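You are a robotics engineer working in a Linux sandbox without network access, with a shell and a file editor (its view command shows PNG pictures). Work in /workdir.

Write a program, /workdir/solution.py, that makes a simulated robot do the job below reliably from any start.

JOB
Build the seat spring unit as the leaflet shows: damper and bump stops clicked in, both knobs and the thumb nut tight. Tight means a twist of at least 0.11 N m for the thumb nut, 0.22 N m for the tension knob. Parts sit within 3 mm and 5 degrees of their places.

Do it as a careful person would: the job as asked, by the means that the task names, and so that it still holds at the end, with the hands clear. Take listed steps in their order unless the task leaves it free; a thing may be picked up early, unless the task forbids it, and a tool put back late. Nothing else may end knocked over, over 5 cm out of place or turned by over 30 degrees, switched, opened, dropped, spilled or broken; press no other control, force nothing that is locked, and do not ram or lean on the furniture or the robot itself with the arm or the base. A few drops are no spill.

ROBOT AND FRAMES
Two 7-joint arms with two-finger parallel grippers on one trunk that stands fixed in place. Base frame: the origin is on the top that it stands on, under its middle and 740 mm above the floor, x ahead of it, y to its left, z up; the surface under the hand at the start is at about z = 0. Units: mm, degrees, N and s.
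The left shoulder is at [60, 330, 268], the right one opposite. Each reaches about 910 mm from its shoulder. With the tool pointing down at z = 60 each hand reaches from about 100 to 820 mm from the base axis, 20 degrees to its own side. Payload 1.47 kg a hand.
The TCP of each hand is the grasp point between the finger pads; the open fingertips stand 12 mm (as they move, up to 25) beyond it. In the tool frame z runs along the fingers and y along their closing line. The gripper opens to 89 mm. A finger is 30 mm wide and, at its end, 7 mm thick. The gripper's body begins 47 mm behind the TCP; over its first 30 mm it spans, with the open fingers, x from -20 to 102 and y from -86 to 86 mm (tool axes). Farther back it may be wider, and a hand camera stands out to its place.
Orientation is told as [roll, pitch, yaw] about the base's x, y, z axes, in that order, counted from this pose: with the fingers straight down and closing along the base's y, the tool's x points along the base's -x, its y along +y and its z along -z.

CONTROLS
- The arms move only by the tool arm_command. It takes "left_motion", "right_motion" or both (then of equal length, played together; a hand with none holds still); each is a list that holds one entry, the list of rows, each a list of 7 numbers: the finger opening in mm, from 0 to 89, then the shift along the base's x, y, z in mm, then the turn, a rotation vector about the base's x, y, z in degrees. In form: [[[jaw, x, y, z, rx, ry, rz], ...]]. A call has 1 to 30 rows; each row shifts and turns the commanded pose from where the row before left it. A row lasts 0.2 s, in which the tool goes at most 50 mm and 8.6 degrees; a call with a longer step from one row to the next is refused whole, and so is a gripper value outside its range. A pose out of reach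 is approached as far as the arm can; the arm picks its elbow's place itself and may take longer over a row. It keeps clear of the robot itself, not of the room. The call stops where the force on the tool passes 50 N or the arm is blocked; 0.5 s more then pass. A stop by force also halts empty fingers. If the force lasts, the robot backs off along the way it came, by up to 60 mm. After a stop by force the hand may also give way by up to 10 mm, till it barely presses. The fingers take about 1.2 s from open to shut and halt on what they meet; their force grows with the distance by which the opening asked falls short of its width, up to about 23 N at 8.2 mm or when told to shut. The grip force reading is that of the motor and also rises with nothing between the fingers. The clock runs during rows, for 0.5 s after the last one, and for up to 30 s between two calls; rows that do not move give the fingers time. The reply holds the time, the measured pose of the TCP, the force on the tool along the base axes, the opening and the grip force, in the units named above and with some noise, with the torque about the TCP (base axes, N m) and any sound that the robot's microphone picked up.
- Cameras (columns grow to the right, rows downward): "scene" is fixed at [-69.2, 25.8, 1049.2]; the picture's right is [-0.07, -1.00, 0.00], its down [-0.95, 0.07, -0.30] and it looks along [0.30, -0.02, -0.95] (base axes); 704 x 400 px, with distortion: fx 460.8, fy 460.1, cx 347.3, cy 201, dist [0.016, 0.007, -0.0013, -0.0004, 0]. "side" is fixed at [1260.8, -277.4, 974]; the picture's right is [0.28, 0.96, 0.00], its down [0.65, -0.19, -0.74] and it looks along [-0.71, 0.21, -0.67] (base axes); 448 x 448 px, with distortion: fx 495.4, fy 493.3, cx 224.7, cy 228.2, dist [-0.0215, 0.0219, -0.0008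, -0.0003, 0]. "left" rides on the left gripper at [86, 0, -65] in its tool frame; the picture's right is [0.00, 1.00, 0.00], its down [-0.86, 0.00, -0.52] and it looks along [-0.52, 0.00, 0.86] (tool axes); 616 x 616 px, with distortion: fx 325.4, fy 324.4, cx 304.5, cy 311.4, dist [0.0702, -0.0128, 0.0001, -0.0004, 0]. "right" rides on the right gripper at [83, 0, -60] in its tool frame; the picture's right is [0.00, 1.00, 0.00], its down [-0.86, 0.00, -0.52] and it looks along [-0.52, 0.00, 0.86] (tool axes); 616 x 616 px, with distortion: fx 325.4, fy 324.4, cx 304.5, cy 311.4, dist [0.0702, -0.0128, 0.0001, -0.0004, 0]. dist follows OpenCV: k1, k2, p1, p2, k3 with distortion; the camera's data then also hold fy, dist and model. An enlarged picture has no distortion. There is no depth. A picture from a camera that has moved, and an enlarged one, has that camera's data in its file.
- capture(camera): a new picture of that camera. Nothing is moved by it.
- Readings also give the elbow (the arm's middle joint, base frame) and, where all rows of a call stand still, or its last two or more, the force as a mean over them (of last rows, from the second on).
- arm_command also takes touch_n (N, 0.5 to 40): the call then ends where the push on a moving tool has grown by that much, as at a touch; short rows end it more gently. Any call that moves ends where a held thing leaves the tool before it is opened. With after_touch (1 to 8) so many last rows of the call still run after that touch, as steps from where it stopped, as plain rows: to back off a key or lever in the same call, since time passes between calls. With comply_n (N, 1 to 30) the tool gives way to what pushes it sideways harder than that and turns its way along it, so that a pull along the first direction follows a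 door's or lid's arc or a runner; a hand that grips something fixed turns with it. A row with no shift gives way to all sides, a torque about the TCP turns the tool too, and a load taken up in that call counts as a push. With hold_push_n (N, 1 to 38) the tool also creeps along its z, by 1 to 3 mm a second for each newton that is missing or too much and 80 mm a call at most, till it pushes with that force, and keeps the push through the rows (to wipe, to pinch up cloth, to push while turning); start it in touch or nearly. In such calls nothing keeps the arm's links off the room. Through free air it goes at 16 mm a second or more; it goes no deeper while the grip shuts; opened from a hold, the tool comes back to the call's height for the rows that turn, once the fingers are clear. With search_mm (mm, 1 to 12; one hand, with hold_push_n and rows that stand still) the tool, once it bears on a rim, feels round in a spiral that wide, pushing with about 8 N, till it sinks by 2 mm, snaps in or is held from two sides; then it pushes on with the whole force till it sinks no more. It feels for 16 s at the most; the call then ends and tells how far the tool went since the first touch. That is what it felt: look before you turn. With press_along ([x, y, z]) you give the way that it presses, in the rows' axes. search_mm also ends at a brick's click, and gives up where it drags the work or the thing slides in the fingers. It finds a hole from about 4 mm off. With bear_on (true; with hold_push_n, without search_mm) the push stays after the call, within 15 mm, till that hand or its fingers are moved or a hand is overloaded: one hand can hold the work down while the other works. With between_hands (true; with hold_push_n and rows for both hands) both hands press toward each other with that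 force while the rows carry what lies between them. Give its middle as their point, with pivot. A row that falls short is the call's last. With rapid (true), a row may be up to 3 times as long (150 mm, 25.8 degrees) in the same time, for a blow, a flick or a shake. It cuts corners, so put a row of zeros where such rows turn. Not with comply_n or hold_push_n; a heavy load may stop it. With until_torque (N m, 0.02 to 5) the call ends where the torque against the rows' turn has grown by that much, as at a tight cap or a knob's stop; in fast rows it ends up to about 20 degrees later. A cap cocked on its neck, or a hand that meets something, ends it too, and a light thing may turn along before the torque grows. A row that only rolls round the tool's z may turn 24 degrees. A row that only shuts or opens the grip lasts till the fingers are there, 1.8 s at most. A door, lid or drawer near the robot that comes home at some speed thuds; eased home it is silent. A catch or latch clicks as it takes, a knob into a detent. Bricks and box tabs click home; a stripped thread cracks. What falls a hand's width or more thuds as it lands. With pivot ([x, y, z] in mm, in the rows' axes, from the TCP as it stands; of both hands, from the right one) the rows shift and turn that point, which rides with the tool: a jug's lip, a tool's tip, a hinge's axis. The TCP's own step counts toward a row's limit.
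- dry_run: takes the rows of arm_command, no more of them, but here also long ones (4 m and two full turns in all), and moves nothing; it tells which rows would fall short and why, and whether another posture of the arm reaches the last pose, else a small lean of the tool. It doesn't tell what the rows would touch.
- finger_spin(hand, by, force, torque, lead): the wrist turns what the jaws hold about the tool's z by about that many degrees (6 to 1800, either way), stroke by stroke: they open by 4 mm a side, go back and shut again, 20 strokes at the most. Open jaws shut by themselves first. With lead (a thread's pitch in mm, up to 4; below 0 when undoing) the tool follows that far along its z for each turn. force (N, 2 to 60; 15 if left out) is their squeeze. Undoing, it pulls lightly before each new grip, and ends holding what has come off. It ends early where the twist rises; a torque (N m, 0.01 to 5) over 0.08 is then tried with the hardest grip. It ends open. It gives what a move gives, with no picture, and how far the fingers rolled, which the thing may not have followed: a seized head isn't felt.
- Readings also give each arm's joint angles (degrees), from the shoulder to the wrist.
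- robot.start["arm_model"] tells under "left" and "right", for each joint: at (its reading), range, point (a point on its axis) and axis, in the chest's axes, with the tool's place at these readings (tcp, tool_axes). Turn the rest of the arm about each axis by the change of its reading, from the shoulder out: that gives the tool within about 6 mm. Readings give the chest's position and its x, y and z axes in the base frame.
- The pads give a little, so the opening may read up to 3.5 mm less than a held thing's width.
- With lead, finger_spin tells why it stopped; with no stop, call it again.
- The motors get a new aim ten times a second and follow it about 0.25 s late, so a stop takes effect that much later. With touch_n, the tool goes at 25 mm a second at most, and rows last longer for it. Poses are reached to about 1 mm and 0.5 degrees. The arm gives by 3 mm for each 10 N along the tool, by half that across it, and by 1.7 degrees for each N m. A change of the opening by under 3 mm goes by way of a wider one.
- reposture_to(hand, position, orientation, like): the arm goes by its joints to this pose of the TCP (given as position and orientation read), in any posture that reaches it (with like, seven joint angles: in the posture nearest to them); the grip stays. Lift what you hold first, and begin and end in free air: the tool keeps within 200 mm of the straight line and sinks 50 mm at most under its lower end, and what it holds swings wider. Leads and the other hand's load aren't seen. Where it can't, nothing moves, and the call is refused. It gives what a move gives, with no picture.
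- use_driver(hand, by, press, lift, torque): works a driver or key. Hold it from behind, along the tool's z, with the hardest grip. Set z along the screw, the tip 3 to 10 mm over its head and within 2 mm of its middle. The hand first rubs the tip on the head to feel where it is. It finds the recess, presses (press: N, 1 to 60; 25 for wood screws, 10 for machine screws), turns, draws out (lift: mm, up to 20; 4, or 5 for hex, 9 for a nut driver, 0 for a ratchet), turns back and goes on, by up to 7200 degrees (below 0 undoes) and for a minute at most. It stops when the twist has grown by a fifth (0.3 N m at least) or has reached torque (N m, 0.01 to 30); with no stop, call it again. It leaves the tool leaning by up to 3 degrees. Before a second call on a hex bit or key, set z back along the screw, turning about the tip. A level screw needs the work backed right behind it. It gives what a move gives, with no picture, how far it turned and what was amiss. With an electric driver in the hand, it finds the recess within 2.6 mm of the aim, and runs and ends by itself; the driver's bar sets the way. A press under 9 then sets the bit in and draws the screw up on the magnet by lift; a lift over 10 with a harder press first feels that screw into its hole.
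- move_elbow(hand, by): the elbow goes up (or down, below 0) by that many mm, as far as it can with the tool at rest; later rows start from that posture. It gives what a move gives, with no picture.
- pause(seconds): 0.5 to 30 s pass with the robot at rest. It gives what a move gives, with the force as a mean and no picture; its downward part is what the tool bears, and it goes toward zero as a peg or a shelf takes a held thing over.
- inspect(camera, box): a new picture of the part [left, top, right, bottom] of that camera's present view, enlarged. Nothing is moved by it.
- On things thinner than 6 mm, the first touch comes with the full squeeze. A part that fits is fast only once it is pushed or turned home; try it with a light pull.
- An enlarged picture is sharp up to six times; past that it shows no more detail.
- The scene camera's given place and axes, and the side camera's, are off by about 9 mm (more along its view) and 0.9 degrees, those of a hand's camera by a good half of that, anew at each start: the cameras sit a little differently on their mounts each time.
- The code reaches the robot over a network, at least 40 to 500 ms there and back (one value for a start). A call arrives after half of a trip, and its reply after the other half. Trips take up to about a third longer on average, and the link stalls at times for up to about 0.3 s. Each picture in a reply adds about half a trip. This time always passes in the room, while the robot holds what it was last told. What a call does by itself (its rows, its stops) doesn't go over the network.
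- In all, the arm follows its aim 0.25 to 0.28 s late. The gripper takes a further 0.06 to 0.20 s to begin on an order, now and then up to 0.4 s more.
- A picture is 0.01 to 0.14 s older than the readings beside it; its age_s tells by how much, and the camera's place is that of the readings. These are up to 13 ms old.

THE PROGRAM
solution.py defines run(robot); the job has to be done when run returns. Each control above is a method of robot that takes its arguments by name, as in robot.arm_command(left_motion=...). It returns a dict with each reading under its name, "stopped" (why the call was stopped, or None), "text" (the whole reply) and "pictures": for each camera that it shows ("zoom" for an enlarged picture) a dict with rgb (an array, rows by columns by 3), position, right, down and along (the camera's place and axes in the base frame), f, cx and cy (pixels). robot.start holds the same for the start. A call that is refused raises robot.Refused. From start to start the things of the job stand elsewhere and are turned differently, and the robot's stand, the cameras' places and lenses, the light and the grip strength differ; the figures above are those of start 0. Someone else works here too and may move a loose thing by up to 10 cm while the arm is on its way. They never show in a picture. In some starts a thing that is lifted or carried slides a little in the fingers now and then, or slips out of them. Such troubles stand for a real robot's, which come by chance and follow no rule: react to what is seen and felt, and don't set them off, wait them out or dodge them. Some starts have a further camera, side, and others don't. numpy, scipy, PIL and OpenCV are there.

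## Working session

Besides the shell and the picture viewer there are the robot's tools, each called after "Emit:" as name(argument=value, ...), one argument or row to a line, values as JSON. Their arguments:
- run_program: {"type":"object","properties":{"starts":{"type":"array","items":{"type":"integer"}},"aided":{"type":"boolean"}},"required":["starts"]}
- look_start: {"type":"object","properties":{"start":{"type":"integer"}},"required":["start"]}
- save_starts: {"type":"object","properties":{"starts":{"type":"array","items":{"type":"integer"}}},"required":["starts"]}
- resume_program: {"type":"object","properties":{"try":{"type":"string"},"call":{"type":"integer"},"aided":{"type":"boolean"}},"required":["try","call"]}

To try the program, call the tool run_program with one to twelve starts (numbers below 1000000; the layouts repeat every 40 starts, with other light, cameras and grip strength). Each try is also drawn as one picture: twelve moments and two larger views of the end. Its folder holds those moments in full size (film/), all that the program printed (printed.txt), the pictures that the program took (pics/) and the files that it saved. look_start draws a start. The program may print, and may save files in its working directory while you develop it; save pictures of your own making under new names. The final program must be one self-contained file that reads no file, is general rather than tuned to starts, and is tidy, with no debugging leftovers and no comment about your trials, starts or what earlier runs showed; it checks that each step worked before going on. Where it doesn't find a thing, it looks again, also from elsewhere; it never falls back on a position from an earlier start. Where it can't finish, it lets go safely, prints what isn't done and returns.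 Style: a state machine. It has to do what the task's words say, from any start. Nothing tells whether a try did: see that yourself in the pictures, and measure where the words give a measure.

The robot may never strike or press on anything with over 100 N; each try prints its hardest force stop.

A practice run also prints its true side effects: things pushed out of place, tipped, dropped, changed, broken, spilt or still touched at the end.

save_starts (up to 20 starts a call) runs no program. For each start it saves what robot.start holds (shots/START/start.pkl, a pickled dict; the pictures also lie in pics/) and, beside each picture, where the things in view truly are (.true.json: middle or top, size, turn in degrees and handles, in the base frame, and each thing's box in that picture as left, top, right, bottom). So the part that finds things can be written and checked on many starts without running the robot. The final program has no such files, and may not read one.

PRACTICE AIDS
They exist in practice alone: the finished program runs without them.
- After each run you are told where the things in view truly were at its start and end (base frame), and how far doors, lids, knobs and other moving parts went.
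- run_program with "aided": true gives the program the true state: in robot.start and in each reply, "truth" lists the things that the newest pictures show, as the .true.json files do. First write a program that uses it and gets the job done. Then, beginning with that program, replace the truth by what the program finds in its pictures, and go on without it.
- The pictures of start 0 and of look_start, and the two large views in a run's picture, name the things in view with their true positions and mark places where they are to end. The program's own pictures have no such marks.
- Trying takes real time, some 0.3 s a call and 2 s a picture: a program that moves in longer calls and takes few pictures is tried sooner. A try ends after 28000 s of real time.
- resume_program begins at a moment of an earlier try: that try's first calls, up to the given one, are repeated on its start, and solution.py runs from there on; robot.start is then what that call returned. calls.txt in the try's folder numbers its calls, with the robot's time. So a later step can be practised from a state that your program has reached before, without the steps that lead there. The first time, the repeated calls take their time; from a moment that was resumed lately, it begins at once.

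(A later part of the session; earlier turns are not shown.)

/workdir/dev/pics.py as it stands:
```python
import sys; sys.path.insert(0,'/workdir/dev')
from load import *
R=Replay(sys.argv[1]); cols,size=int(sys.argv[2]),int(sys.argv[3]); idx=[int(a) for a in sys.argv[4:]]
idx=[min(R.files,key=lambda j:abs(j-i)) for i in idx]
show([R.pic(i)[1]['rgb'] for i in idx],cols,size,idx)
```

```bash
cd /workdir; cat src/g_plan.py
```

```text
# ---------------------------------------------------------------- planning how to hold a part

GAP = 12  # how much wider than a part the fingers stand while they pass it
LEANS = either_way(4, 8, 16, 24, 30, 38, 45, 52, 60, 70, 90, 120, 135, 150)
CUP_RIM, KNOB_LOBES, BOSS_BAND = (0, 5, 50), (12, 22, 43.3), (5, 24, 17.6)  # further bands that the fingers may take
DROPS = {CUP: (0, 12, 24, 30, 36, 42, 48), SPRING: (0, 10, 20)}  # how far a part may be left to slide down its post


@dataclass
class Pinch:
    """A way to hold a part: the part's pose in the tool's frame, the opening, and how poor a hold it is."""
    hold: np.ndarray
    width: float
    cost: float
    slack: float = 2.0  # how far short of it the fingers may stop and still get a grip
    roll: float = 0.0  # how far the closing fingers tip the part over, for a hand that cannot stand level

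    @property
    def before(self):
        """The part's pose in the tool's frame before the fingers close."""
        return pose(turn=self.roll * self.hold[:3, 0]) @ self.hold


@dataclass
class Station:
    """Where the hand takes or leaves a part, how high above that it hovers first, and in which posture."""
    tool: np.ndarray
    rise: float
    joints: np.ndarray
    drop: float
    cost: float


@dataclass
class Plan:
    arm: Arm
    pinch: Pinch
    pick: Station
    place: Station
    seat: float  # None where the part is only set down elsewhere on the table

    @property
    def cost(self):
        own = self.pinch.cost + self.pick.cost + self.place.cost
        return own + 0.3 * self.arm.parked + self.arm.distrust(self.pinch.hold)


def only_pads_touch(kind, pinch):
    part = [Thing(kind.name, kind.shape, pinch.hold)]
    tests = [(finger_spheres(pinch.width + gap), 0.8) for gap in (GAP, 3)] + [(hand_spheres(pinch.width), 2.5)]
    return all(clearance(part, spheres[None, :, :3], spheres[:, 3])[0] > least for spheres, least in tests)


def round_pinches(band, floor, leans=LEANS):
    """Holds on a round band, with the hand leaning about the closing line; the fingers end above the floor."""
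    low, high, width = band
    tip, found = finger_tip(width), []
    for lean, depth in itertools.product(leans, (2, 4, 6, 8, 10, 13, 16)):
        middle = high - 2 if abs(lean) < 40 else low + 2 if abs(lean) > 140 else (low + high) / 2
        for aside in either_way(6, 11) if lean else (0,):
            tool = pose(middle * Z, (180 + lean) * Y) @ pose([aside, 0, depth - tip])
            line = apply(inverse(tool), np.arange(low + 0.25, high, 0.5)[:, None] * Z)
            line = line[(abs(line[:, 0]) < 14) & (line[:, 2] < tip - 1.5)]
            if len(line) >= 10 and (abs(lean) > 40 or apply(tool, tip * Z)[2] > floor):
                bite = tip - line[:, 2].min()
                cost = min(abs(lean), 60) / 12 + max(14 - len(line) / 2, 0) / 5 + max(8 - bite, 0) / 4 + abs(aside) / 16
                found.append(Pinch(inverse(tool), width, cost))
    return found


def bracket_pinches():
    """Holds across the bracket with the hand leaning along it, and holds on a boss with the hand leaning across it."""
    found = []
    for along, lean, bite in itertools.product(either_way(8, 16, 24), either_way(5, 10), (15, 11, 8, 4.9)):
        depth = bite - 2.5 - 15 * np.sin(np.radians(abs(lean)))
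        tool = pose([along, 0, 2.5], (180 + lean) * Y) @ pose((depth - finger_tip(48)) * Z)
        found.append(Pinch(inverse(tool), 48, abs(along) / 8 + abs(lean) / 4 + (15 - bite) / 6, max(bite - 4.5, 2)))
    for lean, turn in itertools.product(either_way(8, 16, 24, 30, 38, 45), (90, 65, 115)):
        for pinch in round_pinches(BOSS_BAND, 5, [lean]):
            for boss in (STOP_X, -STOP_X):
                hold = pinch.hold @ inverse(pose(boss * X, turn * Z))
                found.append(Pinch(hold, pinch.width, 6 + 2 * pinch.cost + abs(turn - 90) / 15))
    return found


@functools.cache
def families(kind):
    """The holds on this kind of part, best first, in groups that have the hand turned in the same way."""
    floor = kind.band[0] - 3 * (kind in THREADS)
    found = bracket_pinches() if kind is BRACKET else round_pinches(kind.band, floor)
    if kind is CUP:
        found += [Pinch(pinch.hold, pinch.width, pinch.cost + 3) for pinch in round_pinches(CUP_RIM, -9)]
    if kind is KNOB:
        found += [Pinch(pinch.hold @ pose(turn=30 * Z), pinch.width, pinch.cost + 4)
                  for pinch in round_pinches(KNOB_LOBES, floor)]
    if kind is SPRING:
        found += [Pinch(pinch.hold @ pose(turn=twist * Z), pinch.width, pinch.cost + 12, roll=roll)
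                  for pinch in found if pinch.cost < 3.5 for roll in (15, -15) for twist in (0, 5, -5)]
    groups = {}
    for pinch in sorted(found, key=lambda pinch: pinch.cost):
        group = groups.setdefault((pinch.width, pinch.roll, *np.round(pinch.hold[:3, :3], 2).flat), [])
        if all(np.linalg.norm(pinch.hold - other.hold) > 2.9 for other in group) and only_pads_touch(kind, pinch):
            group.append(pinch)
    return [group for group in groups.values() if group]


def promising(arms, kind, *targets):
    """Gives (least cost, hold, arm), cheapest first, for holds with which an arm gets to one pose of each target."""
    queue = [(group[0].cost, n, group, arm) for n, (group, arm) in enumerate(itertools.product(families(kind), arms))]
    heapq.heapify(queue)
    serial = itertools.count(len(queue))
    while queue:
        cost, _, entry, arm = heapq.heappop(queue)
        if isinstance(entry, Pinch):
            yield cost, entry, arm
            continue
        extra = 0.3 * arm.parked
        for places in targets:
            tools = upright_tools(places, entry[0]) if extra < np.inf else ()
            extra += arm.ease(pose(20 * Z) @ tools) if len(tools) else np.inf
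        for pinch in entry if extra < np.inf else ():
            heapq.heappush(queue, (pinch.cost + extra, next(serial), pinch, arm))


def upright_tools(places, pinch):
    """Those tool poses for the part at the places in which the fingers close level and do not point up."""
    tools = places @ inverse(pinch.hold)
    return tools[(abs(tools[:, 2, 1]) < 0.27) & (tools[:, 2, 2] < 0.05)]


def spins(kind, place, free):
    """The part's pose turned about its own axis in all the ways that look the same to the fingers."""
    step = 180 if kind is BRACKET else 60 if kind is KNOB and not free else 15
    if step == 15 and np.linalg.norm(place[2, :2]) > 0.1:
        place = place @ pose(turn=bearing(place[2]) * Z)
    ends = [place] + [place @ pose(kind.shape.high[2] * Z, 180 * Y)] * (kind in (SPRING, BUFFER) and not free)
    return np.array([end @ pose(turn=angle * Z) for end in ends for angle in range(0, 360, step)])


def station(arm, part, pinch, places, rise, drops=(0,), beside=()):
    """The best tool pose that has the part at one of the places and can be reached from straight above, or None.

    The hand hovers higher by the rise. It may come close to the things beside the place.
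    """
    tools, opening, best = upright_tools(places, pinch), pinch.width + GAP, None
    hand, highest = arm.hand(opening), pose(drops[-1] * Z) @ tools
    tools = tools[(np.minimum(arm.lowest(highest, opening), arm.lowest(highest, pinch.width)) > 0)]
    things = [thing for thing in arm.things if thing is not part]
    if len(tools):
        tools = tools[clearance(things, placed(pose(drops[-1] * Z) @ tools, hand), hand[:, 3], 1) > 0.8]
    if not len(tools):
        return None
    joints, fine = arm.chain.solve(pose(rise * Z) @ tools)
    tools, joints = tools[fine], joints[fine]
    if not len(tools):
        return None
    lifts = np.unique(np.r_[drops, rise * np.array([0, 0.1, 0.22, 0.36, 0.55, 0.75, 1])])
    ladder = np.concatenate([pose(lift * Z) @ tools for lift in lifts])
    postures, fine = arm.chain.solve(ladder, np.tile(joints, (len(lifts), 1)))
    far = np.where(fine, arm.room(postures, opening, [thing for thing in things if thing not in beside]), -1)
    near = np.minimum(far, arm.room(postures, opening, [thing for thing in things if thing in beside], 8))
    far, near = far.reshape(len(lifts), -1), near.reshape(len(lifts), -1)
    strain = arm.strain(postures).reshape(len(lifts), -1).max(0)
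    for drop in drops:
        free, touching = far[lifts >= drop].min(0), near[lifts >= drop].min(0) < (3 if drop else 0.8)
        cost = np.where(touching | (free < 1.5), np.inf, strain + 12 / np.maximum(free, 1) + drop / 30)
        cost += np.maximum(8 - near[lifts >= drop + 12].min(0, initial=8), 0) / 4
        cost += np.maximum(3 - near[lifts >= drop].min(0), 0) * (2 if part.kind in CLICKING else 0.5)
        k = cost.argmin()
        if cost[k] < (best.cost if best else np.inf):
            best = Station(tools[k], rise, joints[k], drop, cost[k])
    return best


def assembly(things):
    return [thing for thing in things if thing.shape is BASE or thing.seat is not None]


def pick_station(arm, part, pinch, places=None):
    places = (spins(part.kind, part.pose, False) if places is None else places) @ inverse(pinch.before) @ pinch.hold
    if part.seat is not None:
        rise = 25 if part.kind in THREADS else max(POST_TOP + 12 - part.pose[2, 3], 45)
        return station(arm, part, pinch, places, rise, beside=assembly(arm.things))
    beside = [thing for thing in arm.things if thing.shape is {DAMPER: RACK, BRACKET: REST}.get(part.kind)]
    rise = 35 if pinch.roll else max(100 - part.top, 80)
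    return station(arm, part, pinch, places, rise, beside=beside)


def on_seat(kind, base, seat):
    return spins(kind, base.pose @ pose([seat, 0, kind.height]), True)


def seat_station(arm, part, pinch, places):
    kind = part.kind
    return station(arm, part, pinch, places, POST_TOP + 12 - kind.height, DROPS.get(kind, (0,)), assembly(arm.things))


def cheaper(*plans):
    return min((plan for plan in plans if plan), key=lambda plan: plan.cost, default=None)


def plan_mounting(arms, part, base, seats, limit):
    """The best way to take the part straight to one of the seats, if it may cost less than the limit; or None."""
    kind, best = part.kind, None
    targets = spins(kind, part.pose, False), np.concatenate([on_seat(kind, base, seat) for seat in seats])
    for least, pinch, arm in promising(arms, kind, *targets):
        if least + 1 >= (min(best.cost, limit) if best else limit):
            break
        pick = pick_station(arm, part, pinch)
        for seat in seats if pick else ():
            place = seat_station(arm, part, pinch, on_seat(kind, base, seat))
            best = cheaper(best, place and Plan(arm, pinch, pick, place, seat))
    return best


def plan_regrip(arms, part):
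    """The best way to take hold again of a part that is on its post or in its hole, or None."""
    kind, best = part.kind, None
    for least, pinch, arm in promising(arms, kind, spins(kind, part.pose, False)):
        if best and least + 1 >= best.cost:
            break
        slant = angle_between(pinch.hold[:3, 2], -Z) * (kind in THREADS)
        pick = slant < 5 and pick_station(arm, part, pinch)
        if pick and kind in THREADS:
            pick.cost += slant / 2
            best = cheaper(best, Plan(arm, pinch, pick, pick, part.seat))
        elif pick:
            home = shifted(pick.tool @ pinch.hold, (kind.height - part.pose[2, 3]) * Z)
            place = seat_station(arm, part, pinch, home[None])
            best = cheaper(best, place and Plan(arm, pinch, pick, place, part.seat))
    return best


def spot_costs(arms, spots, things):
    """How poor these places on the table are for the arms to take a part from: cramped, or hard to reach."""
    spots = spots * [1, 1, 0]
    gaps = np.min([clearance(things, spots[:, None] + height * Z, np.zeros(1), 90) for height in (10, 90, 170)], 0)
    reach = np.min([abs(flat_distance(spots, arm.chain.shoulder) - 450) for arm in arms], 0)
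    outside = np.maximum(polygon_distance(arms[0].ground, spots[:, :2]), 0)
    return (90 - gaps) / 20 + np.maximum(40 - gaps, 0) / 10 + np.maximum(reach - 130, 0) / 30 + outside / 10


def table_station(arm, part, pinch, takers):
    """The best way to set the part down on the table where one of the takers gets at it well, or None."""
    kind, others, best = part.kind, [thing for thing in arm.things if thing is not part], None
    spots = GRID[::10, ::10].reshape(-1, 2)
    spots = np.c_[spots, np.zeros(len(spots))][polygon_distance(arm.ground, spots) < 0]
    costs = 0.75 * spot_costs(takers, spots, others) + 0.25 * spot_costs([arm], spots, others)
    costs += np.linalg.norm(spots - part.middle, axis=1) / 500
    ways = [(0, 3.0 * (kind is STOP))] + [(tilt, 2.0 + tilt / 15) for tilt in (25, 50) if kind is CUP]
    ways += [(tilt, 4.0 + tilt / 20 + 20 * (tilt > part.tilt + 25)) for tilt in kind.tilts
             if tilt < part.tilt + 25 or arm.load]
    for k, (tilt, extra) in itertools.product(np.argsort(costs)[:12 if kind is BRACKET else 3], ways):
        if best and costs[k] + extra + 1 > best.cost:
            continue
        headings = range(0, 360, 30) if tilt % 180 else range(0, 180, 15) if kind is BRACKET else (0,)
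        places = np.array([resting(kind, spots[k], tilt, heading) for heading in headings])
        places = places[clearance(others, placed(places, kind.shape.spheres), np.ones(1)) > 15]
        place = len(places) and station(arm, part, pinch, np.concatenate([spins(kind, p, True) for p in places]), 100)
        if place:
            place.cost += costs[k] + extra
            best = cheaper(best, place)
    return best


def plan_relay(arms, part, base, seats):
    """The best way to set the part down where, and how, it can be taken for mounting; or None."""
    plain, best = families(part.kind)[0][0], None
    takers = [arm for arm in arms
              if any(seat_station(arm, part, plain, on_seat(part.kind, base, seat)) for seat in seats)] or arms
    for least, pinch, arm in promising(arms, part.kind, spins(part.kind, part.pose, False)):
        if best and least + min(best.place.cost, 5) + 1 > best.cost:
            break
        pick = pick_station(arm, part, pinch)
        place = pick and table_station(arm, part, pinch, takers)
        best = cheaper(best, place and Plan(arm, pinch, pick, place, None))
    return best


def make_plan(arms, part, base, seats):
    """The best way to mount the part or, where that is poor, to get it to a better place first; or None."""
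    direct = plan_mounting(arms, part, base, seats, 8)
    if direct and direct.cost < 8:
        return direct
    relay = plan_relay(arms, part, base, seats)
    direct = plan_mounting(arms, part, base, seats, relay.cost + 4 if relay else np.inf)
    return relay if relay and (not direct or relay.cost + 4 < direct.cost) else direct


def pushes(arms, part, others):
    """Gives (cost, way, length) for the ways in which the part is free to slide, also straight along the base."""
    lengths, base = np.arange(0, 101, 10), assembly(others)[0]
    around = apply(pose(turn=bearing(part.pose[:, 2]) * Z), np.c_[circle(1, count=16), np.zeros(16)])
    for way in (*around, base.pose[:3, 0], -base.pose[:3, 0]):
        slides = np.array([shifted(part.pose, length * way + 3 * Z) for length in lengths])
        gaps = clearance(others, placed(slides, part.shape.spheres), np.zeros(1), 3)
        free = lengths[np.logical_and.accumulate(gaps > min(gaps[0], 0) - 4)][3:]
        if len(free):
            costs = spot_costs(arms, part.middle + free[:, None] * way, others) + free / 50
            yield costs.min(), way, free[costs.argmin()]


def plan_push(arm, part, tool, way, length, cost):
    """The plan to push the part so far along the way, with the shut fingers in line with this pose; or None."""
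    others, hand = [thing for thing in arm.things if thing is not part], arm.hand(0)
    starts = np.array([shifted(tool, -back * way) for back in range(12, 120, 3)])
    start = starts[np.argmax(clearance([part], placed(starts, hand), hand[:, 3], 5) > 4)]
    end, rise = shifted(start, (length + 4) * way), max(170 - tool[2, 3], 40)
    down, up = (np.linspace(at, shifted(at, rise * Z), 9) for at in (start, end))
    path = np.r_[down[::-1], np.linspace(start, end, 12), up]
    if min(clearance(others, placed(path, hand), hand[:, 3], 2).min(), arm.lowest(path, 0).min()) < 1.5:
        return None
    joints, fine = arm.chain.solve(path)
    if not fine.all() or abs(np.diff(joints, axis=0)).max() > 0.5:
        return None
    if min(arm.room(joints[:9], 0).min(), arm.room(joints, 0, others).min()) < 1.5:
        return None
    stations = [Station(at, rise, joints[0], 0, arm.strain(joints).max() / 2) for at in (start, end)]
    return Plan(arm, Pinch(inverse(start) @ part.pose, 0, cost), *stations, None)


def plan_nudge(arms, part):
    """The best way to push the part to where it has more room, or None."""
    others, best, tries = [thing for thing in arms[0].things if thing is not part], None, []
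    floor, core = placed(part.pose[None], part.shape.spheres)[..., 2].min(), apply(part.pose, part.kind.core)
    leans = [*itertools.product(either_way(18, 35, 55), either_way(12)), *((0, roll) for roll in (25, -25, 50, -50))]
    hand = arms[0].hand(0)
    for (cost, way, length), yaw, lean in itertools.product(pushes(arms, part, others), range(0, 360, 30), leans):
        tool = tool_pose((0, 0, 0), bearing(way) + yaw, *lean)
        lowest = placed(tool[None], finger_spheres(0))[..., 2].min() - 3.5
        tool = shifted(tool, np.r_[(core - apply(tool, (finger_tip(0) - 4) * Z))[:2], floor + 3 - lowest])
        asides = np.array(either_way(6, 12) if yaw % 180 == 90 else (0,))  # a finger's flat also pushes off centre
        tools = np.array([shifted(tool, aside * np.cross(way, Z)) for aside in asides])
        free = clearance(others, placed(tools, hand), hand[:, 3], 2) > 1.5
        tries += [(cost + np.hypot(*lean) / 25 + abs(aside) / 6, tool, way, length)
                  for aside, tool in zip(asides[free], tools[free])]
    for (cost, *push), arm in itertools.product(sorted(tries, key=lambda entry: entry[0]), arms):
        if best and cost + 2 > best.cost:
            break
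        best = cheaper(best, plan_push(arm, part, *push, cost))
    return best
```

```bash
cd /workdir; sed -n 1,270p src/h_job.py
```

```text
# ---------------------------------------------------------------- the job

PATIENCE = 40  # how many attempts one part gets


class Job:
    """The state machine. Each state is a method that gives the next state, or None at the end."""

    def __init__(self, robot):
        self.things = [Thing("clamp", CLAMP, pose()), Thing("pole", POLE, pose())]
        self.arms = [Arm(robot, name, self.things) for name in HANDS]
        self.arms[0].other, self.arms[1].other = self.arms[::-1]
        self.base = self.part = self.plan = self.goal = None
        self.views, self.blanks, self.doubted, self.trail, self.attempts = [], [], [], None, 0

    def run(self):
        state = self.survey
        while state:
            try:
                state = state()
            except Exception as trouble:
                note("TROUBLE", state.__name__, str(trouble)[:150] if isinstance(trouble, Trouble) else _tb.format_exc()[-900:])
                print(f"{state.__name__}: {trouble}")
                self.attempts += 1
                if self.plan and not isinstance(trouble, Slipped):
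                    self.plan.arm.poor_holds.append(self.plan.pinch.hold)
                if not self.base or self.attempts > PATIENCE:
                    state = self.finish
                elif isinstance(trouble, Declined) and state in (self.approach, self.carry):
                    state = self.adapt if self.plan.arm.load else self.choose
                else:
                    state = self.recover

    # What is known

    def parts(self, kind):
        return [thing for thing in self.things if thing.kind is kind]

    def open_seats(self, kind):
        return [seat for seat in kind.seats if not any(part.home and part.seat == seat for part in self.parts(kind))]

    def next_kind(self):
        return next((kind for kind in LEAFLET_ORDER if self.open_seats(kind)), None)

    def others(self, thing):
        return [other for other in self.things if other is not thing]

    def height_over_seat(self):
        return self.part.pose[2, 3] - self.goal[2, 3]

    def best_viewpoint(self, point, distance, screens):
        """The arm that sees the point best from about this far, and its pose and posture for that; or None."""
        viewpoints = [(arm, arm.viewpoint(point, distance, screens)) for arm in self.arms]
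        found = [(arm, *viewpoint) for arm, viewpoint in viewpoints if viewpoint]
        return min(found, key=lambda entry: entry[3] + entry[0].parked)[:3] if found else None

    def close_up(self, arm, part, margin=40):
        return arm.look() if part.kind is BRACKET else arm.look(part.middle, 2 * part.shape.radius + margin)

    def two_sides(self, part):
        """Close views of a part from two sides, as far as they can be had."""
        core, screens = apply(part.pose, part.kind.core), self.others(part)
        viewpoint = self.best_viewpoint(core, 300 if part.kind is BRACKET else 250, screens)
        if not viewpoint:
            return []
        arm, tool, joints = viewpoint
        arm.grip(WIDE)
        arm.swing(tool, joints)
        views = [self.close_up(arm, part, 90)]
        viewpoint = arm.viewpoint(core, 250, screens, bearing(-tool[:, 0]) + 120)
        if viewpoint:
            arm.swing(*viewpoint[:2])
            views.append(self.close_up(arm, part, 90))
        return views

    # States: getting to know the table

    def survey(self):
        for arm in self.arms:
            arm.lift(max(0, 380 - arm.pose[2, 3]))
        for azimuths in ((-45, -10), (25, 60)):
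            for arm, azimuth in itertools.product(self.arms, azimuths):
                arm.swing(arm.around(azimuth, 470, 390, 15))
                self.views.append(arm.look())
            place = find_base(self.views)
            if place is not None:
                break
        else:
            raise Trouble("the base is nowhere to be seen")
        for arm in self.arms:
            place = calibrate(arm, self.views, place)
        self.base = Thing("base", BASE, place)
        self.things.append(self.base)
        self.spot_leaflet()
        return self.calibrate_cameras

    def spot_leaflet(self):
        place = find_leaflet(self.views, self.base.pose)
        if place is not None:
            self.things[:] = [thing for thing in self.things if thing.shape is not LEAFLET]
            self.things.append(Thing("leaflet", LEAFLET, place))
        note("leaflet", None if place is None else (apply(place, 96.5 * X), bearing(place[:, 0])))

    def calibrate_cameras(self):
        for arm in self.arms[::-1]:
            for yaw, along in zip((45, 135, 225, 315), 2 * POSTS):
                point = apply(self.base.pose, [along, 0, 30])
                viewpoint = arm.viewpoint(point, 290, self.others(self.base), bearing(self.base.pose[:, 0]) + yaw)
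                if viewpoint:
                    arm.swing(*viewpoint[:2])
                    self.views.append(arm.look())
            self.base.pose = calibrate(arm, self.views, self.base.pose)
        self.spot_leaflet()
        return self.take_stock

    def take_stock(self):
        """Looks round, first where a lost part has been, until all the parts are found."""
        passes = [] if self.trail is None else [(self.trail, 140, 0.65), (self.trail, 320, 0.55)]
        for centres, reach, least in passes + [(self.base.middle[None], 480, 0.4), (self.base.middle[None], 750, 0.25)]:
            self.scan(centres, reach)
            self.forget_moved()
            self.spot_things(least)
            missing = [kind for kind in LEAFLET_ORDER if len(self.parts(kind)) < len(kind.seats)]
            note("missing", [kind.name for kind in missing], len(self.views))
            if not missing or reach > 300 and self.trail is not None and self.next_kind() not in missing:
                break
        if self.trail is None:
            middles = [thing.middle[:2] for thing in self.things if thing.kind or thing.shape in (BASE, RACK, REST)]
            for arm in self.arms:
                arm.ground = cv2.convexHull(np.float32(middles))[:, 0].astype(float)
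        return self.choose

    def forget_moved(self):
        """Forgets the loose things that the views do not show where they were."""
        for thing in [thing for thing in self.things if thing.name in FURNITURE or thing.kind and thing.seat is None]:
            colour, others = thing.kind.colour if thing.kind else FURNITURE[thing.name][1], self.others(thing)
            views = showing(self.views, np.r_[thing.middle[:2], thing.top], others)
            views = [view for view in views if view.worth(thing.middle) > 0.5]
            if views and overlap(views, thing.shape, thing.pose, colour, others) < 0.2:
                note("forgot", thing.name, thing.middle)
                self.things[:] = others

    def scan(self, centres, reach):
        """Takes views of what has not yet been seen well of the table, so far round the centres."""
        points = np.c_[GRID[::25, ::25].reshape(-1, 2), np.full(GRID[::25, ::25, 0].size, 30)]
        if self.trail is not None:
            nooks = list(itertools.product((-150, -100, -50, 0, 50, 100, 150), (-62, -38, 38, 62), (25,)))
            points = np.r_[points, apply(self.base.pose, nooks)]
        points = points[(flat_distance(points[:, None], centres).min(1) < reach) & (points[:, 0] > 20)]
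        points = points[clearance(self.things, points[:, None], np.zeros(1)) > 10]
        while True:
            for view in self.views:
                points = points[~(view.sees(points, self.things) & (view.worth(points) > 0.5))]
            points = points[np.array([not off_table(self.views, point, self.things) for point in points], bool)]
            if not len(points):
                return
            near = np.linalg.norm(points - points[:, None], axis=2) < 200
            group = points[near[near.sum(1).argmax()]]
            aim = min(group, key=lambda point: np.linalg.norm(point - group.mean(0)))
            viewpoint = self.best_viewpoint(aim, 360, self.things)
            points = points[np.linalg.norm(points - aim, axis=1) > (60 if viewpoint else 110)]
            if viewpoint:
                arm, tool, joints = viewpoint
                arm.swing(tool, joints)
                self.views.append(arm.look())

    def spot_things(self, least):
        """Adds to the things those missing ones that the views show, the plainest first."""
        for item in ("rack", BRACKET, "rest", SPRING, CUP, DAMPER, BUFFER, KNOB, STOP, NUT, BUSH):
            found = []
            if item in FURNITURE and all(thing.name != item for thing in self.things):
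                found = find_furniture(self.views, item, *FURNITURE[item], self.things)
            elif item not in FURNITURE and len(self.parts(item)) < len(item.seats):
                blanks = [place for kind, place in self.blanks if kind is item]
                count = len(item.seats) - len(self.parts(item))
                found = find_parts(self.views, item, count, self.things, blanks, least, self.trail is not None)
            note("found" if self.trail is None else "again", [(thing.name, thing.middle, round(thing.tilt)) for thing in found]) if found else None
            self.things += found

    def look_over(self):
        """Finds out how a part lies, from two sides."""
        part = self.part
        core, views = apply(part.pose, part.kind.core), self.two_sides(part)
        if part.kind is BRACKET:
            place, score = examine_bracket(views, part.pose, self.others(part))
        else:
            place, score = examine(views, part.kind, core, self.others(part), True)
        if score < 0.5:
            note("look_over failed", score)
            self.blanks.append((part.kind, core))
            self.attempts += 2
            if score > 0.3:
                part.pose = place
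                return self.nudge
            if not self.views:
                return self.search
            self.things.remove(part)
            self.views += views
            return self.take_stock
        note("look_over", part.name, apply(place, part.shape.middle), round(angle_between(place[:3, 2], Z)), round(bearing(place[:3, 2])), score)
        part.pose, part.sure = place, True
        return self.choose

    def search(self):
        """Forgets where the part was, and all the old views."""
        if self.part:
            first = (self.plan.pick.tool if self.plan else self.part.pose)[:3, 3]
            self.trail = np.linspace(first, self.part.middle, 6)
            self.things[:] = self.others(self.part)
        self.views, self.plan, self.part = [], None, None
        self.attempts += 1
        for arm in self.arms:
            arm.grip(WIDE)
        return self.take_stock if self.attempts < PATIENCE else self.finish

    # States: one part

    def choose(self):
        """Picks the next part in the leaflet's order, and the way to handle it."""
        kind = self.next_kind()
        parts = [part for part in self.parts(kind) if not part.home] if kind else []
        self.plan = self.part = None
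        self.attempts += 1
        if not kind or self.attempts > PATIENCE:
            return self.finish
        if not parts:
            print(f"a {kind.name} is missing")
            self.trail, self.blanks = self.base.middle[None], []
            self.attempts += 8
            return self.search
        begun = [part for part in parts if part.seat is not None]
        doubtful = [part for part in parts if not part.sure]
        if begun:
            plans = [(plan_regrip(self.arms, begun[0]), begun[0])]
        elif doubtful:
            self.part = doubtful[0]
            return self.look_over
        else:
            plans = [(make_plan(self.arms, part, self.base, self.open_seats(kind)), part) for part in parts]
        plans = [pair for pair in plans if pair[0]]
        if not plans:
            print(f"no way to take the {kind.name}")
            self.part = (begun or parts)[0]
            self.attempts += 2
            return self.nudge
        self.plan, self.part = min(plans, key=lambda pair: pair[0].cost + 4 * (pair[0].seat is None))
        if self.plan.cost > 32 and not begun and self.attempts % 3:
            return self.nudge
        self.part.pose, self.views = self.plan.pick.tool @ self.plan.pinch.before, []
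        self.goal = self.plan.place.tool @ self.plan.pinch.hold
        note("plan", kind.name, self.plan.arm.name, self.plan.seat, round(self.plan.cost, 1), "lean", round(angle_between(self.plan.pinch.hold[:3, 2], -Z)), "drop", self.plan.place.drop)
        return self.approach

    def approach(self):
        """Hovers over the part and makes sure that it is still there."""
        plan, part, arm = self.plan, self.part, self.plan.arm
        arm.grip(plan.pinch.width + GAP)
        hover = shifted(plan.pick.tool, plan.pick.rise * Z)
        arm.swing(hover, plan.pick.joints)
        if part.seat is not None:
            return self.pick
        view, things = self.close_up(arm, part), self.others(part)
        spread = [4, 4, 0, 0, 0, 10 * (part.tilt > 10 or part.kind in (KNOB, BRACKET))]
        if part.kind is BRACKET and part.pose[2, 3] > 1:
            spread = [3, 3, 2, 3, 3, 2]
        place, score = judged([view], part.kind, slid(view, part.shape, part.pose, things, 10)[0], things, spread)
        note("seen", place[:3, 3], place[:3, 3] - part.pose[:3, 3], round(angle_between(place[:3, 2], Z)), round(score, 2))
        if score < 0.68 and all(np.linalg.norm(part.middle - doubted) > 5 for doubted in self.doubted):
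```

```bash
cd /workdir; sed -n 270,520p src/h_job.py; cat dev/dbg.py; cat dev/ed.py; cat dev/load.py
```

```text
        if score < 0.68 and all(np.linalg.norm(part.middle - doubted) > 5 for doubted in self.doubted):
            self.doubted.append(part.middle)
            return self.look_over if score > 0.45 else self.search
        if score < 0.5:
            return self.pick  # it has been looked for and found in the same place
        part.pose = place
        plan.pick = pick_station(arm, part, plan.pinch, place[None])
        return self.pick if plan.pick else self.choose

    def pick(self):
        plan, part, arm = self.plan, self.part, self.plan.arm
        arm.glide(shifted(plan.pick.tool, min(plan.pick.rise, 55) * Z))
        if arm.glide(plan.pick.tool, touch_n=6):
            arm.aim = plan.pick.tool
            arm.settle((1, 1, 1))
        elif arm.pose[2, 3] > plan.pick.tool[2, 3] + plan.pinch.slack:
            raise Trouble(f"the fingers met something on the way to the {part.name}")
        if part.seat is not None and part.kind in THREADS:
            return self.tighten
        arm.grip(0)
        note("gripped", arm.width, arm.force)
        if abs(arm.width - plan.pinch.width + 1) > 3.5:
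            raise Trouble(f"the fingers did not close on the {part.name} as they should")
        miss = apply(inverse(arm.pose), plan.pick.tool[:3, 3])
        arm.load, arm.hold, arm.clicked = part, shifted(plan.pinch.hold, miss * [1, 0, 1]), False
        part.pose = arm.pose @ arm.hold
        if part.seat is not None:
            part.seat, part.fast = None, part.kind in CLICKING and arm.feels_hold()
            return self.release if part.fast else self.insert
        if not arm.lift(plan.pick.rise):
            raise Trouble(f"the {part.name} is stuck")
        return self.carry

    def carry(self):
        """Takes the part to just above its place, and measures there how it sits in the fingers."""
        plan, part, arm = self.plan, self.part, self.plan.arm
        arm.swing(shifted(plan.place.tool, plan.place.rise * Z), plan.place.joints)
        self.goal = plan.place.tool @ plan.pinch.hold
        view = self.close_up(arm, part, 40)
        hold, support = find_hold(view, part.kind, arm.hold)
        note("held", (hold - arm.hold)[:3, 3], turn_between(arm.hold, hold), round(support, 2), arm.width)
        if support > 0.4:
            arm.hold, part.pose = hold, arm.pose @ hold
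        if support < 0.65 and plan.seat is not None and len(self.doubted) < 3:
            print(f"it is not clear how the {part.name} sits in the fingers")
            self.doubted.append(part.middle)
            plan.seat = None
            return self.adapt
        if np.linalg.norm(turn_between(arm.hold, plan.pinch.hold)) > 8:
            return self.adapt
        return self.set_down if plan.seat is None else self.line_up

    def adapt(self):
        """Finds a new way to the seat, or else to the table, for the part as it now sits in the fingers."""
        plan, part, arm = self.plan, self.part, self.plan.arm
        pinch = Pinch(arm.hold, plan.pinch.width, 0)
        place = plan.seat is not None and seat_station(arm, part, pinch, on_seat(part.kind, self.base, plan.seat))
        if not place:
            plan.seat, place = None, table_station(arm, part, pinch, [arm])
        note("adapt", plan.seat, place and place.cost)
        self.attempts += 1
        if self.attempts > PATIENCE:
            return self.finish
        plan.pinch, plan.place = pinch, place or plan.pick
        return self.carry

    def set_down(self):
        arm = self.plan.arm
        lowest = placed(self.goal[None], self.part.shape.spheres)[..., 2].min()
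        self.goal = shifted(self.goal, max(-lowest, 0) * Z)
        arm.glide(shifted(self.goal, 12 * Z) @ inverse(arm.hold))
        arm.lift(-13, 2, touch_n=3)
        self.part.pose = shifted(arm.pose @ arm.hold, -self.height_over_seat() * Z)
        self.part.sure = False
        self.let_go()
        return self.choose

    def let_go(self):
        plan, arm = self.plan, self.plan.arm
        arm.load = None
        arm.grip(plan.pinch.width + GAP)
        arm.lift(plan.place.tool[2, 3] + plan.place.rise - arm.pose[2, 3])

    def line_up(self):
        """Brings the part to just above its hole, post or rod."""
        plan, part, arm = self.plan, self.part, self.plan.arm
        place = refit_base(arm.look(), self.base.pose, assembly(self.things), self.things)
        change = place @ inverse(self.base.pose)
        note("base", place[:3, 3] - self.base.pose[:3, 3], turn_between(self.base.pose, place)[2].round(2))
        if abs(place - self.base.pose).max() > 4 or abs(turn_between(self.base.pose, place)[2]) > 2:
            for thing in assembly(self.things):
                thing.pose = change @ thing.pose
            return self.adapt
        self.goal = change @ self.goal
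        over = shifted(self.goal, (part.kind.entry + 6 - self.goal[2, 3]) * Z) @ inverse(arm.hold)
        if arm.pose[2, 3] > over[2, 3] + 35:
            arm.glide(shifted(over, 25 * Z))
        if not arm.glide(over, touch_n=9):
            raise Trouble(f"the {part.name} met something")
        arm.settle()
        note("over", (part.pose - self.goal)[:3, 3], turn_between(self.goal, part.pose))
        return self.insert

    def lower(self, end):
        """Lowers the part till it is so high over its seat or gets no further."""
        arm = self.plan.arm
        for _ in range(5):
            before = self.height_over_seat()
            arm.lift(end - before - 1, 3 if before - end < 45 else 40, touch_n=9)
            note("down", (self.part.pose - self.goal)[:3, 3], arm.force, bool(arm.stopped), arm.clicked)
            if not end + 1 <= self.height_over_seat() <= before - 0.7:
                break

    def insert(self):
        """Lowers the part into or over its counterpart, feeling for the way in where it bears on the rim."""
        plan, part, arm = self.plan, self.part, self.plan.arm
        kind = part.kind
        end = THREADS[kind][2] if kind in THREADS else plan.place.drop
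        self.lower(end)
        at_catch = kind in CLICKING and (arm.clicked or part.pose[2, 3] < kind.entry - 4)
        if self.height_over_seat() > end + (6 if kind is BRACKET else 2.5) and not at_catch:
            arm.play(arm.still(2), hold_push_n=10, search_mm=4, press_along=[0, 0, -1])
            arm.aim = arm.pose
            note("searched", (part.pose - self.goal)[:3, 3], arm.force, arm.stopped, arm.clicked)
            self.lower(end)
        if part.pose[2, 3] > kind.entry - 2.5:
            raise Trouble(f"the {part.name} does not go in")
        return self.click if kind in CLICKING else self.release

    def click(self):
        """Pushes the part home; where no click is heard, a light pull tells whether it is fast."""
        part, arm = self.part, self.plan.arm
        if not arm.clicked:
            arm.lift(-self.height_over_seat() - 8, 2, touch_n=19)
            note("pushed", (part.pose - self.goal)[:3, 3], arm.force, bool(arm.stopped), arm.clicked)
        part.fast = arm.clicked or arm.feels_hold()
        if not part.fast:
            print(f"the {part.name} has not clicked in")
            arm.poor_holds.append(self.plan.pinch.hold)
            arm.lift(-4, 1, touch_n=4)
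        return self.release

    def release(self):
        self.let_go()
        self.part.seat = self.plan.seat
        self.part.pose = shifted(self.goal, THREADS[self.part.kind][2] * Z) if self.part.kind in THREADS else self.goal
        return self.check

    def check(self):
        """Looks whether the part sits where it should; where that is not plain, from two more sides."""
        part, kind = self.part, self.part.kind
        views = [self.close_up(self.plan.arm, part)]
        place, score = examine_seated(views, part, self.others(part))
        note("check", place[:3, 3] - part.pose[:3, 3], round(score, 2))
        if score < 0.62:
            place, score = examine_seated(views + self.two_sides(part), part, self.others(part))
            note("check again", place[:3, 3] - part.pose[:3, 3], round(score, 2))
        if score < 0.5:
            print(f"the {kind.name} is not in its place")
            return self.search
        as_expected = abs((place - part.pose)[2, 3]) < (4.5 if kind in (SPRING, KNOB) else 3)
        part.pose = shifted(place, (part.pose - place)[:3, 3] * [1, 1, as_expected])
        part.home = part.pose[2, 3] < kind.height + 3 and (part.fast or kind not in (*CLICKING, *THREADS))
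        if part.home:
            self.attempts, self.blanks, self.doubted = 0, [], []
            for arm in self.arms:
                arm.poor_holds.clear()
        return self.choose

    def tighten(self):
        """Screws the knob or the nut down until the twist shows that it is tight."""
        plan, part, arm = self.plan, self.part, self.plan.arm
        pitch, tight, _ = THREADS[part.kind]
        start = arm.pose[2, 3]
        for _ in range(6):
            arm.call("finger_spin", hand=arm.name, by=1800, torque=tight + 0.13, lead=pitch)
            note("spin", (arm.pose - plan.pick.tool)[:3, 3], arm.text.split("chest axes")[1][55:].replace("\n", " | "))
            if "stopped:" in arm.text:
                break
        part.fast = "rose to the torque" in arm.text
        part.pose = shifted(part.pose, max(arm.pose[2, 3] - start, part.kind.height - part.pose[2, 3]) * Z)
        arm.aim, arm.jaw = arm.pose, arm.width
        self.let_go()
        part.pose = part.pose @ pose(turn=bearing((inverse(part.pose) @ arm.pose @ plan.pinch.hold)[:, 0]) * Z)
        return self.check

    # States: when something went wrong, and at the end

    def nudge(self):
        """Pushes a part that cannot be taken, or not be made out, to where it has more room."""
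        plan = self.plan = plan_nudge(self.arms, self.part) if self.part.seat is None else None
        note("nudge", self.part.name, self.part.middle, plan and (plan.arm.name, round(plan.cost, 1), (plan.place.tool - plan.pick.tool)[:3, 3]))
        if plan:
            arm, push = plan.arm, (plan.place.tool - plan.pick.tool)[:3, 3]
            arm.poor_holds.append(plan.pinch.hold)
            arm.grip(0)
            arm.swing(shifted(plan.pick.tool, plan.pick.rise * Z), plan.pick.joints)
            arm.glide(shifted(plan.pick.tool, min(plan.pick.rise, self.part.top - plan.pick.tool[2, 3] + 35) * Z))
            if arm.glide(plan.pick.tool, touch_n=5):
                arm.glide(plan.place.tool, touch_n=8)
                arm.glide(shifted(arm.aim, -4 * unit(push)))
            arm.lift(plan.pick.tool[2, 3] + plan.pick.rise - arm.pose[2, 3])
            self.part.pose = shifted(self.part.pose, push)
        return self.search

    def recover(self):
        """Backs the hand out; goes on with the part if it is still in the fingers, or else looks for it."""
        if not self.plan:
            return self.search
        plan, arm = self.plan, self.plan.arm
        arm.aim = arm.pose
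        if not arm.load:
            arm.grip(min(max(arm.width, plan.pinch.width) + GAP, WIDE))
        if not arm.parked:
            hover = plan.place.tool[2, 3] + plan.place.rise if arm.load else 150
            arm.lift(max(hover - arm.pose[2, 3], 0))
        if arm.load and arm.distrust(plan.pinch.hold) > 8:
            plan.seat = None
            return self.adapt
        if arm.load:
            return self.carry
        if plan.seat is not None and np.linalg.norm((self.part.pose - self.goal)[:2, 3]) < 12:
            return self.release  # it may have fallen into its place
        return self.search

    def finish(self):
        """Puts back what a hand still holds, takes the arms away and tells what is not done."""
        for arm in self.arms:
            try:
                if arm.load:
                    arm.swing(shifted(self.plan.pick.tool, self.plan.pick.rise * Z), self.plan.pick.joints)
                    arm.glide(self.plan.pick.tool, touch_n=4)
                    arm.load = None
                    arm.grip(self.plan.pinch.width + GAP)
                    arm.lift(self.plan.pick.rise)
                arm.park()
            except Trouble as trouble:
                print(trouble)
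        for kind in LEAFLET_ORDER:
            if self.open_seats(kind):
                print(f"not done: {len(self.open_seats(kind))} x {kind.name}")


def run(robot):
    Job(robot).run()

def note(*a):
    clock = next((r['clock'] for _, _, r in REC.log[::-1] if 'clock' in r), 0)
    with open('dbg.txt', 'a') as f:
        print(f"[{len(REC.log)-1} {clock:.0f}s]", *[round(float(x), 2) if isinstance(x, (float, np.floating)) else x for x in a], file=f)


SNAPS = []
def _snap(job, name):
    SNAPS.append(dict(call=len(REC.log) - 1, state=name, part=job.things.index(job.part) if job.part in job.things else None,
        things=[(t.name, t.pose.copy(), t.seat, t.home, t.sure, t.fast) for t in job.things], goal=job.goal, views=[v.call for v in job.views],
        arms=[(a.mount.copy(), np.array(a.white), a.hold, a.jaw, a.parked, a.load is not None) for a in job.arms]))
    if len(SNAPS) % 5 == 0 or name in ('finish', 'recover'): _pk.dump(SNAPS, open('snap.pkl', 'wb'))
def _wrap(name):
    f = getattr(Job, name)
    def g(self):
        _snap(self, name); return f(self)
    g.__name__ = name; setattr(Job, name, g)
for _n in 'take_stock look_over search choose approach pick carry adapt set_down line_up insert click release check tighten nudge recover finish'.split(): _wrap(_n)
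_vi = View.__init__
def _view_init(self, *a):
    _vi(self, *a); self.call = len(REC.log) - 1
View.__init__ = _view_init


def _capped(name):
    f = getattr(Job, name)
    def g(self):
        if _tm.process_time() > CPU_CAP or REC.log[-1][2].get('clock', 0) > CLOCK_CAP:
            note('DEV CAP'); return self.finish
        return f(self)
    g.__name__ = name; setattr(Job, name, g)
CPU_CAP, CLOCK_CAP = 500, 2400
for _n in ('take_stock', 'choose'): _capped(_n)
_read = Arm.read
def _read_force(self, reply):
    _read(self, reply); self.force = np.array(reply[f"{self.name}_ft_force"])
Arm.read = _read_force
def sub(p,a,b):
    p='/workdir/src/'+p+'.py'; s=open(p).read(); assert s.count(a)==1,(p,s.count(a),a); open(p,'w').write(s.replace(a,b))
def cut(p,a,b,new):
    p='/workdir/src/'+p+'.py'; s=open(p).read(); i=s.index(a); j=s.index(b,i) if b else len(s); open(p,'w').write(s[:i]+new+s[j:])
import pickle,sys,time,glob,os
for f in sorted(glob.glob('/workdir/src/*.py')): exec(compile(open(f).read(),f,'exec'))
np.set_printoptions(precision=1,suppress=True,linewidth=200)
sys.path.insert(0,'/workdir/dev')
from mont import mont
TRUTH=pickle.load(open('/workdir/truth_all.pkl','rb'))
class Replay:
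    class Refused(Exception): pass
    def __init__(s,d):
        if not os.path.isdir(d): d=sorted(glob.glob(f'/workdir/runs/{d}'))[-1]
        s.d=d; s.log=pickle.load(open(d+'/log.pkl','rb')); s.i=0; s.layout=int(d.split('start')[-1].split('_')[0])%40
        files=sorted(glob.glob(d+'/pics/*.png'),key=lambda f:int(os.path.basename(f).split('_')[0])); s.files={}
        later=[f for f in files if not os.path.basename(f).startswith('000')]
        for i,(n,k,r) in enumerate(s.log):
            if i and 'pictures' in r and r['pictures']: s.files[i]=later.pop(0) if later else None
        s.start=s.log[0][2]
        for c,p in s.start['pictures'].items(): p['rgb']=np.zeros((616,616,3),np.uint8)
    def pic(s,i):
        (c,p),=s.log[i][2]['pictures'].items(); p=dict(p); p['rgb']=cv2.imread(s.files[i])[...,::-1]; return c,p
    def __getattr__(s,name):
        def f(**k):
            s.i+=1; n,kk,r=s.log[s.i]
            assert n==name,(s.i,n,name)
            if 'refused' in r: raise s.Refused(r['refused'])
            if s.i in s.files: c,p=s.pic(s.i); r=dict(r,pictures={c:p})
            return r
        return f
    def views(s,only=None):
        s.arms={h:Arm(s,h,[]) for h in HANDS}; V=[]
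        for i,(n,k,r) in enumerate(s.log):
            if 'left_position' in r:
                for a in s.arms.values(): a.read(r)
            if i in s.files and (only is None or i in only): v=View(s.pic(i)[1],s.arms[k['camera']]); v.i=i; V.append(v)
        return V
    def truth(s):
        T={}
        for n,k,r in s.log:
            for t in r.get('truth',[]): T[(t['name'],tuple(t['centre']))]=t
        return list(T.values())
def show(ims,cols,size,labels=None,name='m'): cv2.imwrite(f'/workdir/pics/{name}.png',mont([np.ascontiguousarray(i[...,::-1]) if i.ndim==3 else cv2.cvtColor(i,cv2.COLOR_GRAY2BGR) for i in ims],cols,size,labels))
def overlay(v,things,crop=False,size=600,gamma=.75):
    im=(255*(v.rgb/255.)**gamma).astype(np.uint8); P=np.vstack([np.zeros((0,2))]+[Outline(v,sh,pl).pixels for sh,pl in things]); lo=np.zeros(2,int)
    if crop and len(P): lo=np.maximum(P.min(0)-15,0).astype(int); hi=np.minimum(P.max(0)+15,v.size).astype(int); im=im[lo[1]:hi[1],lo[0]:hi[0]]
    k=size/max(im.shape[:2]); im=cv2.resize(im,None,fx=k,fy=k,interpolation=cv2.INTER_CUBIC)
    for p in (P-lo+.5)*k-.5: cv2.circle(im,(int(p[0]*16),int(p[1]*16)),10,(255,0,255),-1,cv2.LINE_AA,4)
    return im
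def note(*a): pass
def restore(run,call,state=None):
    """Job as it was at the last snapshot at or before this call; J.view(i) gives the view of call i."""
    R=Replay(run); S=[s for s in pickle.load(open(R.d+'/snap.pkl','rb')) if s['call']<=call and state in(None,s['state'])][-1]; J=Job(R)
    K={k.name:k for k in LEAFLET_ORDER}; SH=dict(base=BASE,leaflet=LEAFLET,rack=RACK,rest=REST); del J.things[4:]
    for n,p,seat,home,sure,fast in S['things'][4:]: J.things.append(Thing(n,K[n].shape if n in K else SH[n],p,K.get(n),seat,fast,home,sure))
    J.base=[t for t in J.things if t.name=='base'][0]; J.part=None if S['part'] is None else J.things[S['part']]; J.goal=S['goal']; J.R=R; J.S=S
    def at(i):
        r=[r for _,_,r in R.log[:i+1] if 'left_position' in r][-1]
        for a in J.arms: a.read(r); a.aim=a.pose; a.keep_out=a.outline()
    def view(i): at(i); return View(R.pic(i)[1],J.arms[HANDS.index(R.log[i][1]['camera'])])
    for a,(m,w,h,j,p,l) in zip(J.arms,S['arms']): a.mount,a.white,a.hold,a.jaw,a.parked=m,w,h,j,p
    S0=[s for s in pickle.load(open(R.d+'/snap.pkl','rb')) if s['state']=='choose'][:1]
    for a in J.arms*len(S0): a.ground=cv2.convexHull(np.float32([t[1][:2,3] for t in S0[0]['things'][4:] if t[0]!='leaflet']))[:,0].astype(float)
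    J.view=view; J.views=[view(i) for i in S['views'] if R.files.get(i)]; at(S['call']); return J
```

```bash
cd /workdir; cat dev/d.sh; grep -h "base support" runs/01[3-9]*/dbg.txt runs/02*/dbg.txt | awk '{print int($NF*10)/10}' | sort | uniq -c; grep -H "\] base \[" runs/01[3-9]*/dbg.txt runs/02*/dbg.txt | tr -d '[]' | awk '{d=sqrt($4*$4+$5*$5); if (d>2.5) print}' | head -20; ls runs/021_start93; cat runs/021_start93/printed.txt | tail -30 | cut -c1-300
```

```text
#!/bin/bash
# d.sh RUN [pattern]: condensed notes
grep -v -E "found|candidate|^$" $(ls -d /workdir/runs/$1 | tail -1)/dbg.txt | sed -E 's/stopped in row ([0-9]+) \((left|right) hand\):/STOP/; s/the force on the tool changed by as much as was asked/touch/; s/; the commanded pose.*//; s/ +/ /g; s/\[ /[/g; s/ \]/]/g' | cut -c1-${2:-170}
      4 0
      1 0.3
      2 0.4
      4 0.5
      7 0.6
     13 0.7
    235 0.8
    414 0.9
     34 1
runs/013_start8/dbg.txt:152 382s base -2.4 -1.1 -0.  -0.79
runs/013_start8/dbg.txt:162 395s base -3.1 -1.3  0.  -0.89
runs/013_start8/dbg.txt:167 400s base -3.3 -0.5 -0.  -1.01
runs/013_start8/dbg.txt:179 430s base -3.5 -0.6 -0.  -1.22
runs/013_start8/dbg.txt:196 464s base -3.3 -0.2  0.  -0.63
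runs/013_start8/dbg.txt:240 559s base -3.8  1.2  0.  -1.72
runs/013_start8/dbg.txt:327 735s base -4.1 -0.3  0.  -1.59
runs/014_start1/dbg.txt:368 867s base 13.9 -3.3  0.  10.74
runs/014_start1/dbg.txt:375 878s base -13.3   3.8   0.  -11.25
runs/021_start93/dbg.txt:235 503s base -13.1 241.7   0.  -13.37
runs/021_start93/dbg.txt:240 510s base  42.1 235.6   0.  -13.31
calls.txt
dbg.txt
film
film.png
log.pkl
pics
printed.txt
snap.pkl
solution.py
the bump stop has not clicked in
the bracket is not in its place
a bracket is missing
a bracket is missing
a bracket is missing
a bracket is missing
not done: 1 x bracket
not done: 2 x guide bush
not done: 2 x tension knob
not done: 1 x rubber buffer
not done: 1 x thumb nut
calls 420 real 1011 cpu 190 MB 346 began 15:16:00
```

```bash
cd /workdir; bash dev/d.sh 021_start93 170 | awk -F'[[ ]' '$2>=215 && $2<=260'; python dev/pics.py 021_start93 2 500 234 235 >/dev/null 2>&1; echo
```

```text
[215 467s] base support 0.84
[215 467s] base [0.3 -0.2 -0.] -0.17
[216 469s] over [-0.1 0.3 115.8] [0.1 -0.1 0.]
[217 474s] down [0.5 0.2 0.3] [0.4 -0.4 -0.2] False False
[220 478s] check [0.2 0.5 -0.3] 0.97
[220 478s] plan bracket left 0 5.2 lean 0 drop 0
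[224 486s] seen [154.9 28.1 -0.] [-0.2 -0.9 0.] 0 0.72
[229 496s] gripped 48.1 [-0.1 -0.5 0.1]
[234 503s] held [-0. -0.2 -0.3] [0.1 -0.1 0.1] 0.89 48.1
[235 503s] base support 0.0
[235 503s] base [-13.1 241.7 0.] -13.37
[235 503s] adapt 0 0.4
[239 510s] held [-0. 0.1 0.1] [0. -0. -0.1] 0.89 48.1
[240 510s] base support 0.0
[240 510s] base [42.1 235.6 0.] -13.31
[240 510s] adapt 0 0.4
[244 519s] held [0. 0. 0.] [-0.2 0. 0.] 0.93 48.1
[245 519s] base support 0.0
[245 519s] base [0. 0. 0.] 0.0
[246 524s] over [0.4 0.4 39.7] [-0.1 -0.1 -0.3]
[247 528s] down [-0.7 -0.1 -2.] [-0.3 -0.7 -5.7] False False
[250 530s] check [-0.5 0.6 0.] 0.25
[255 540s] check again [0.1 -0.3 -0.8] 0.25
```

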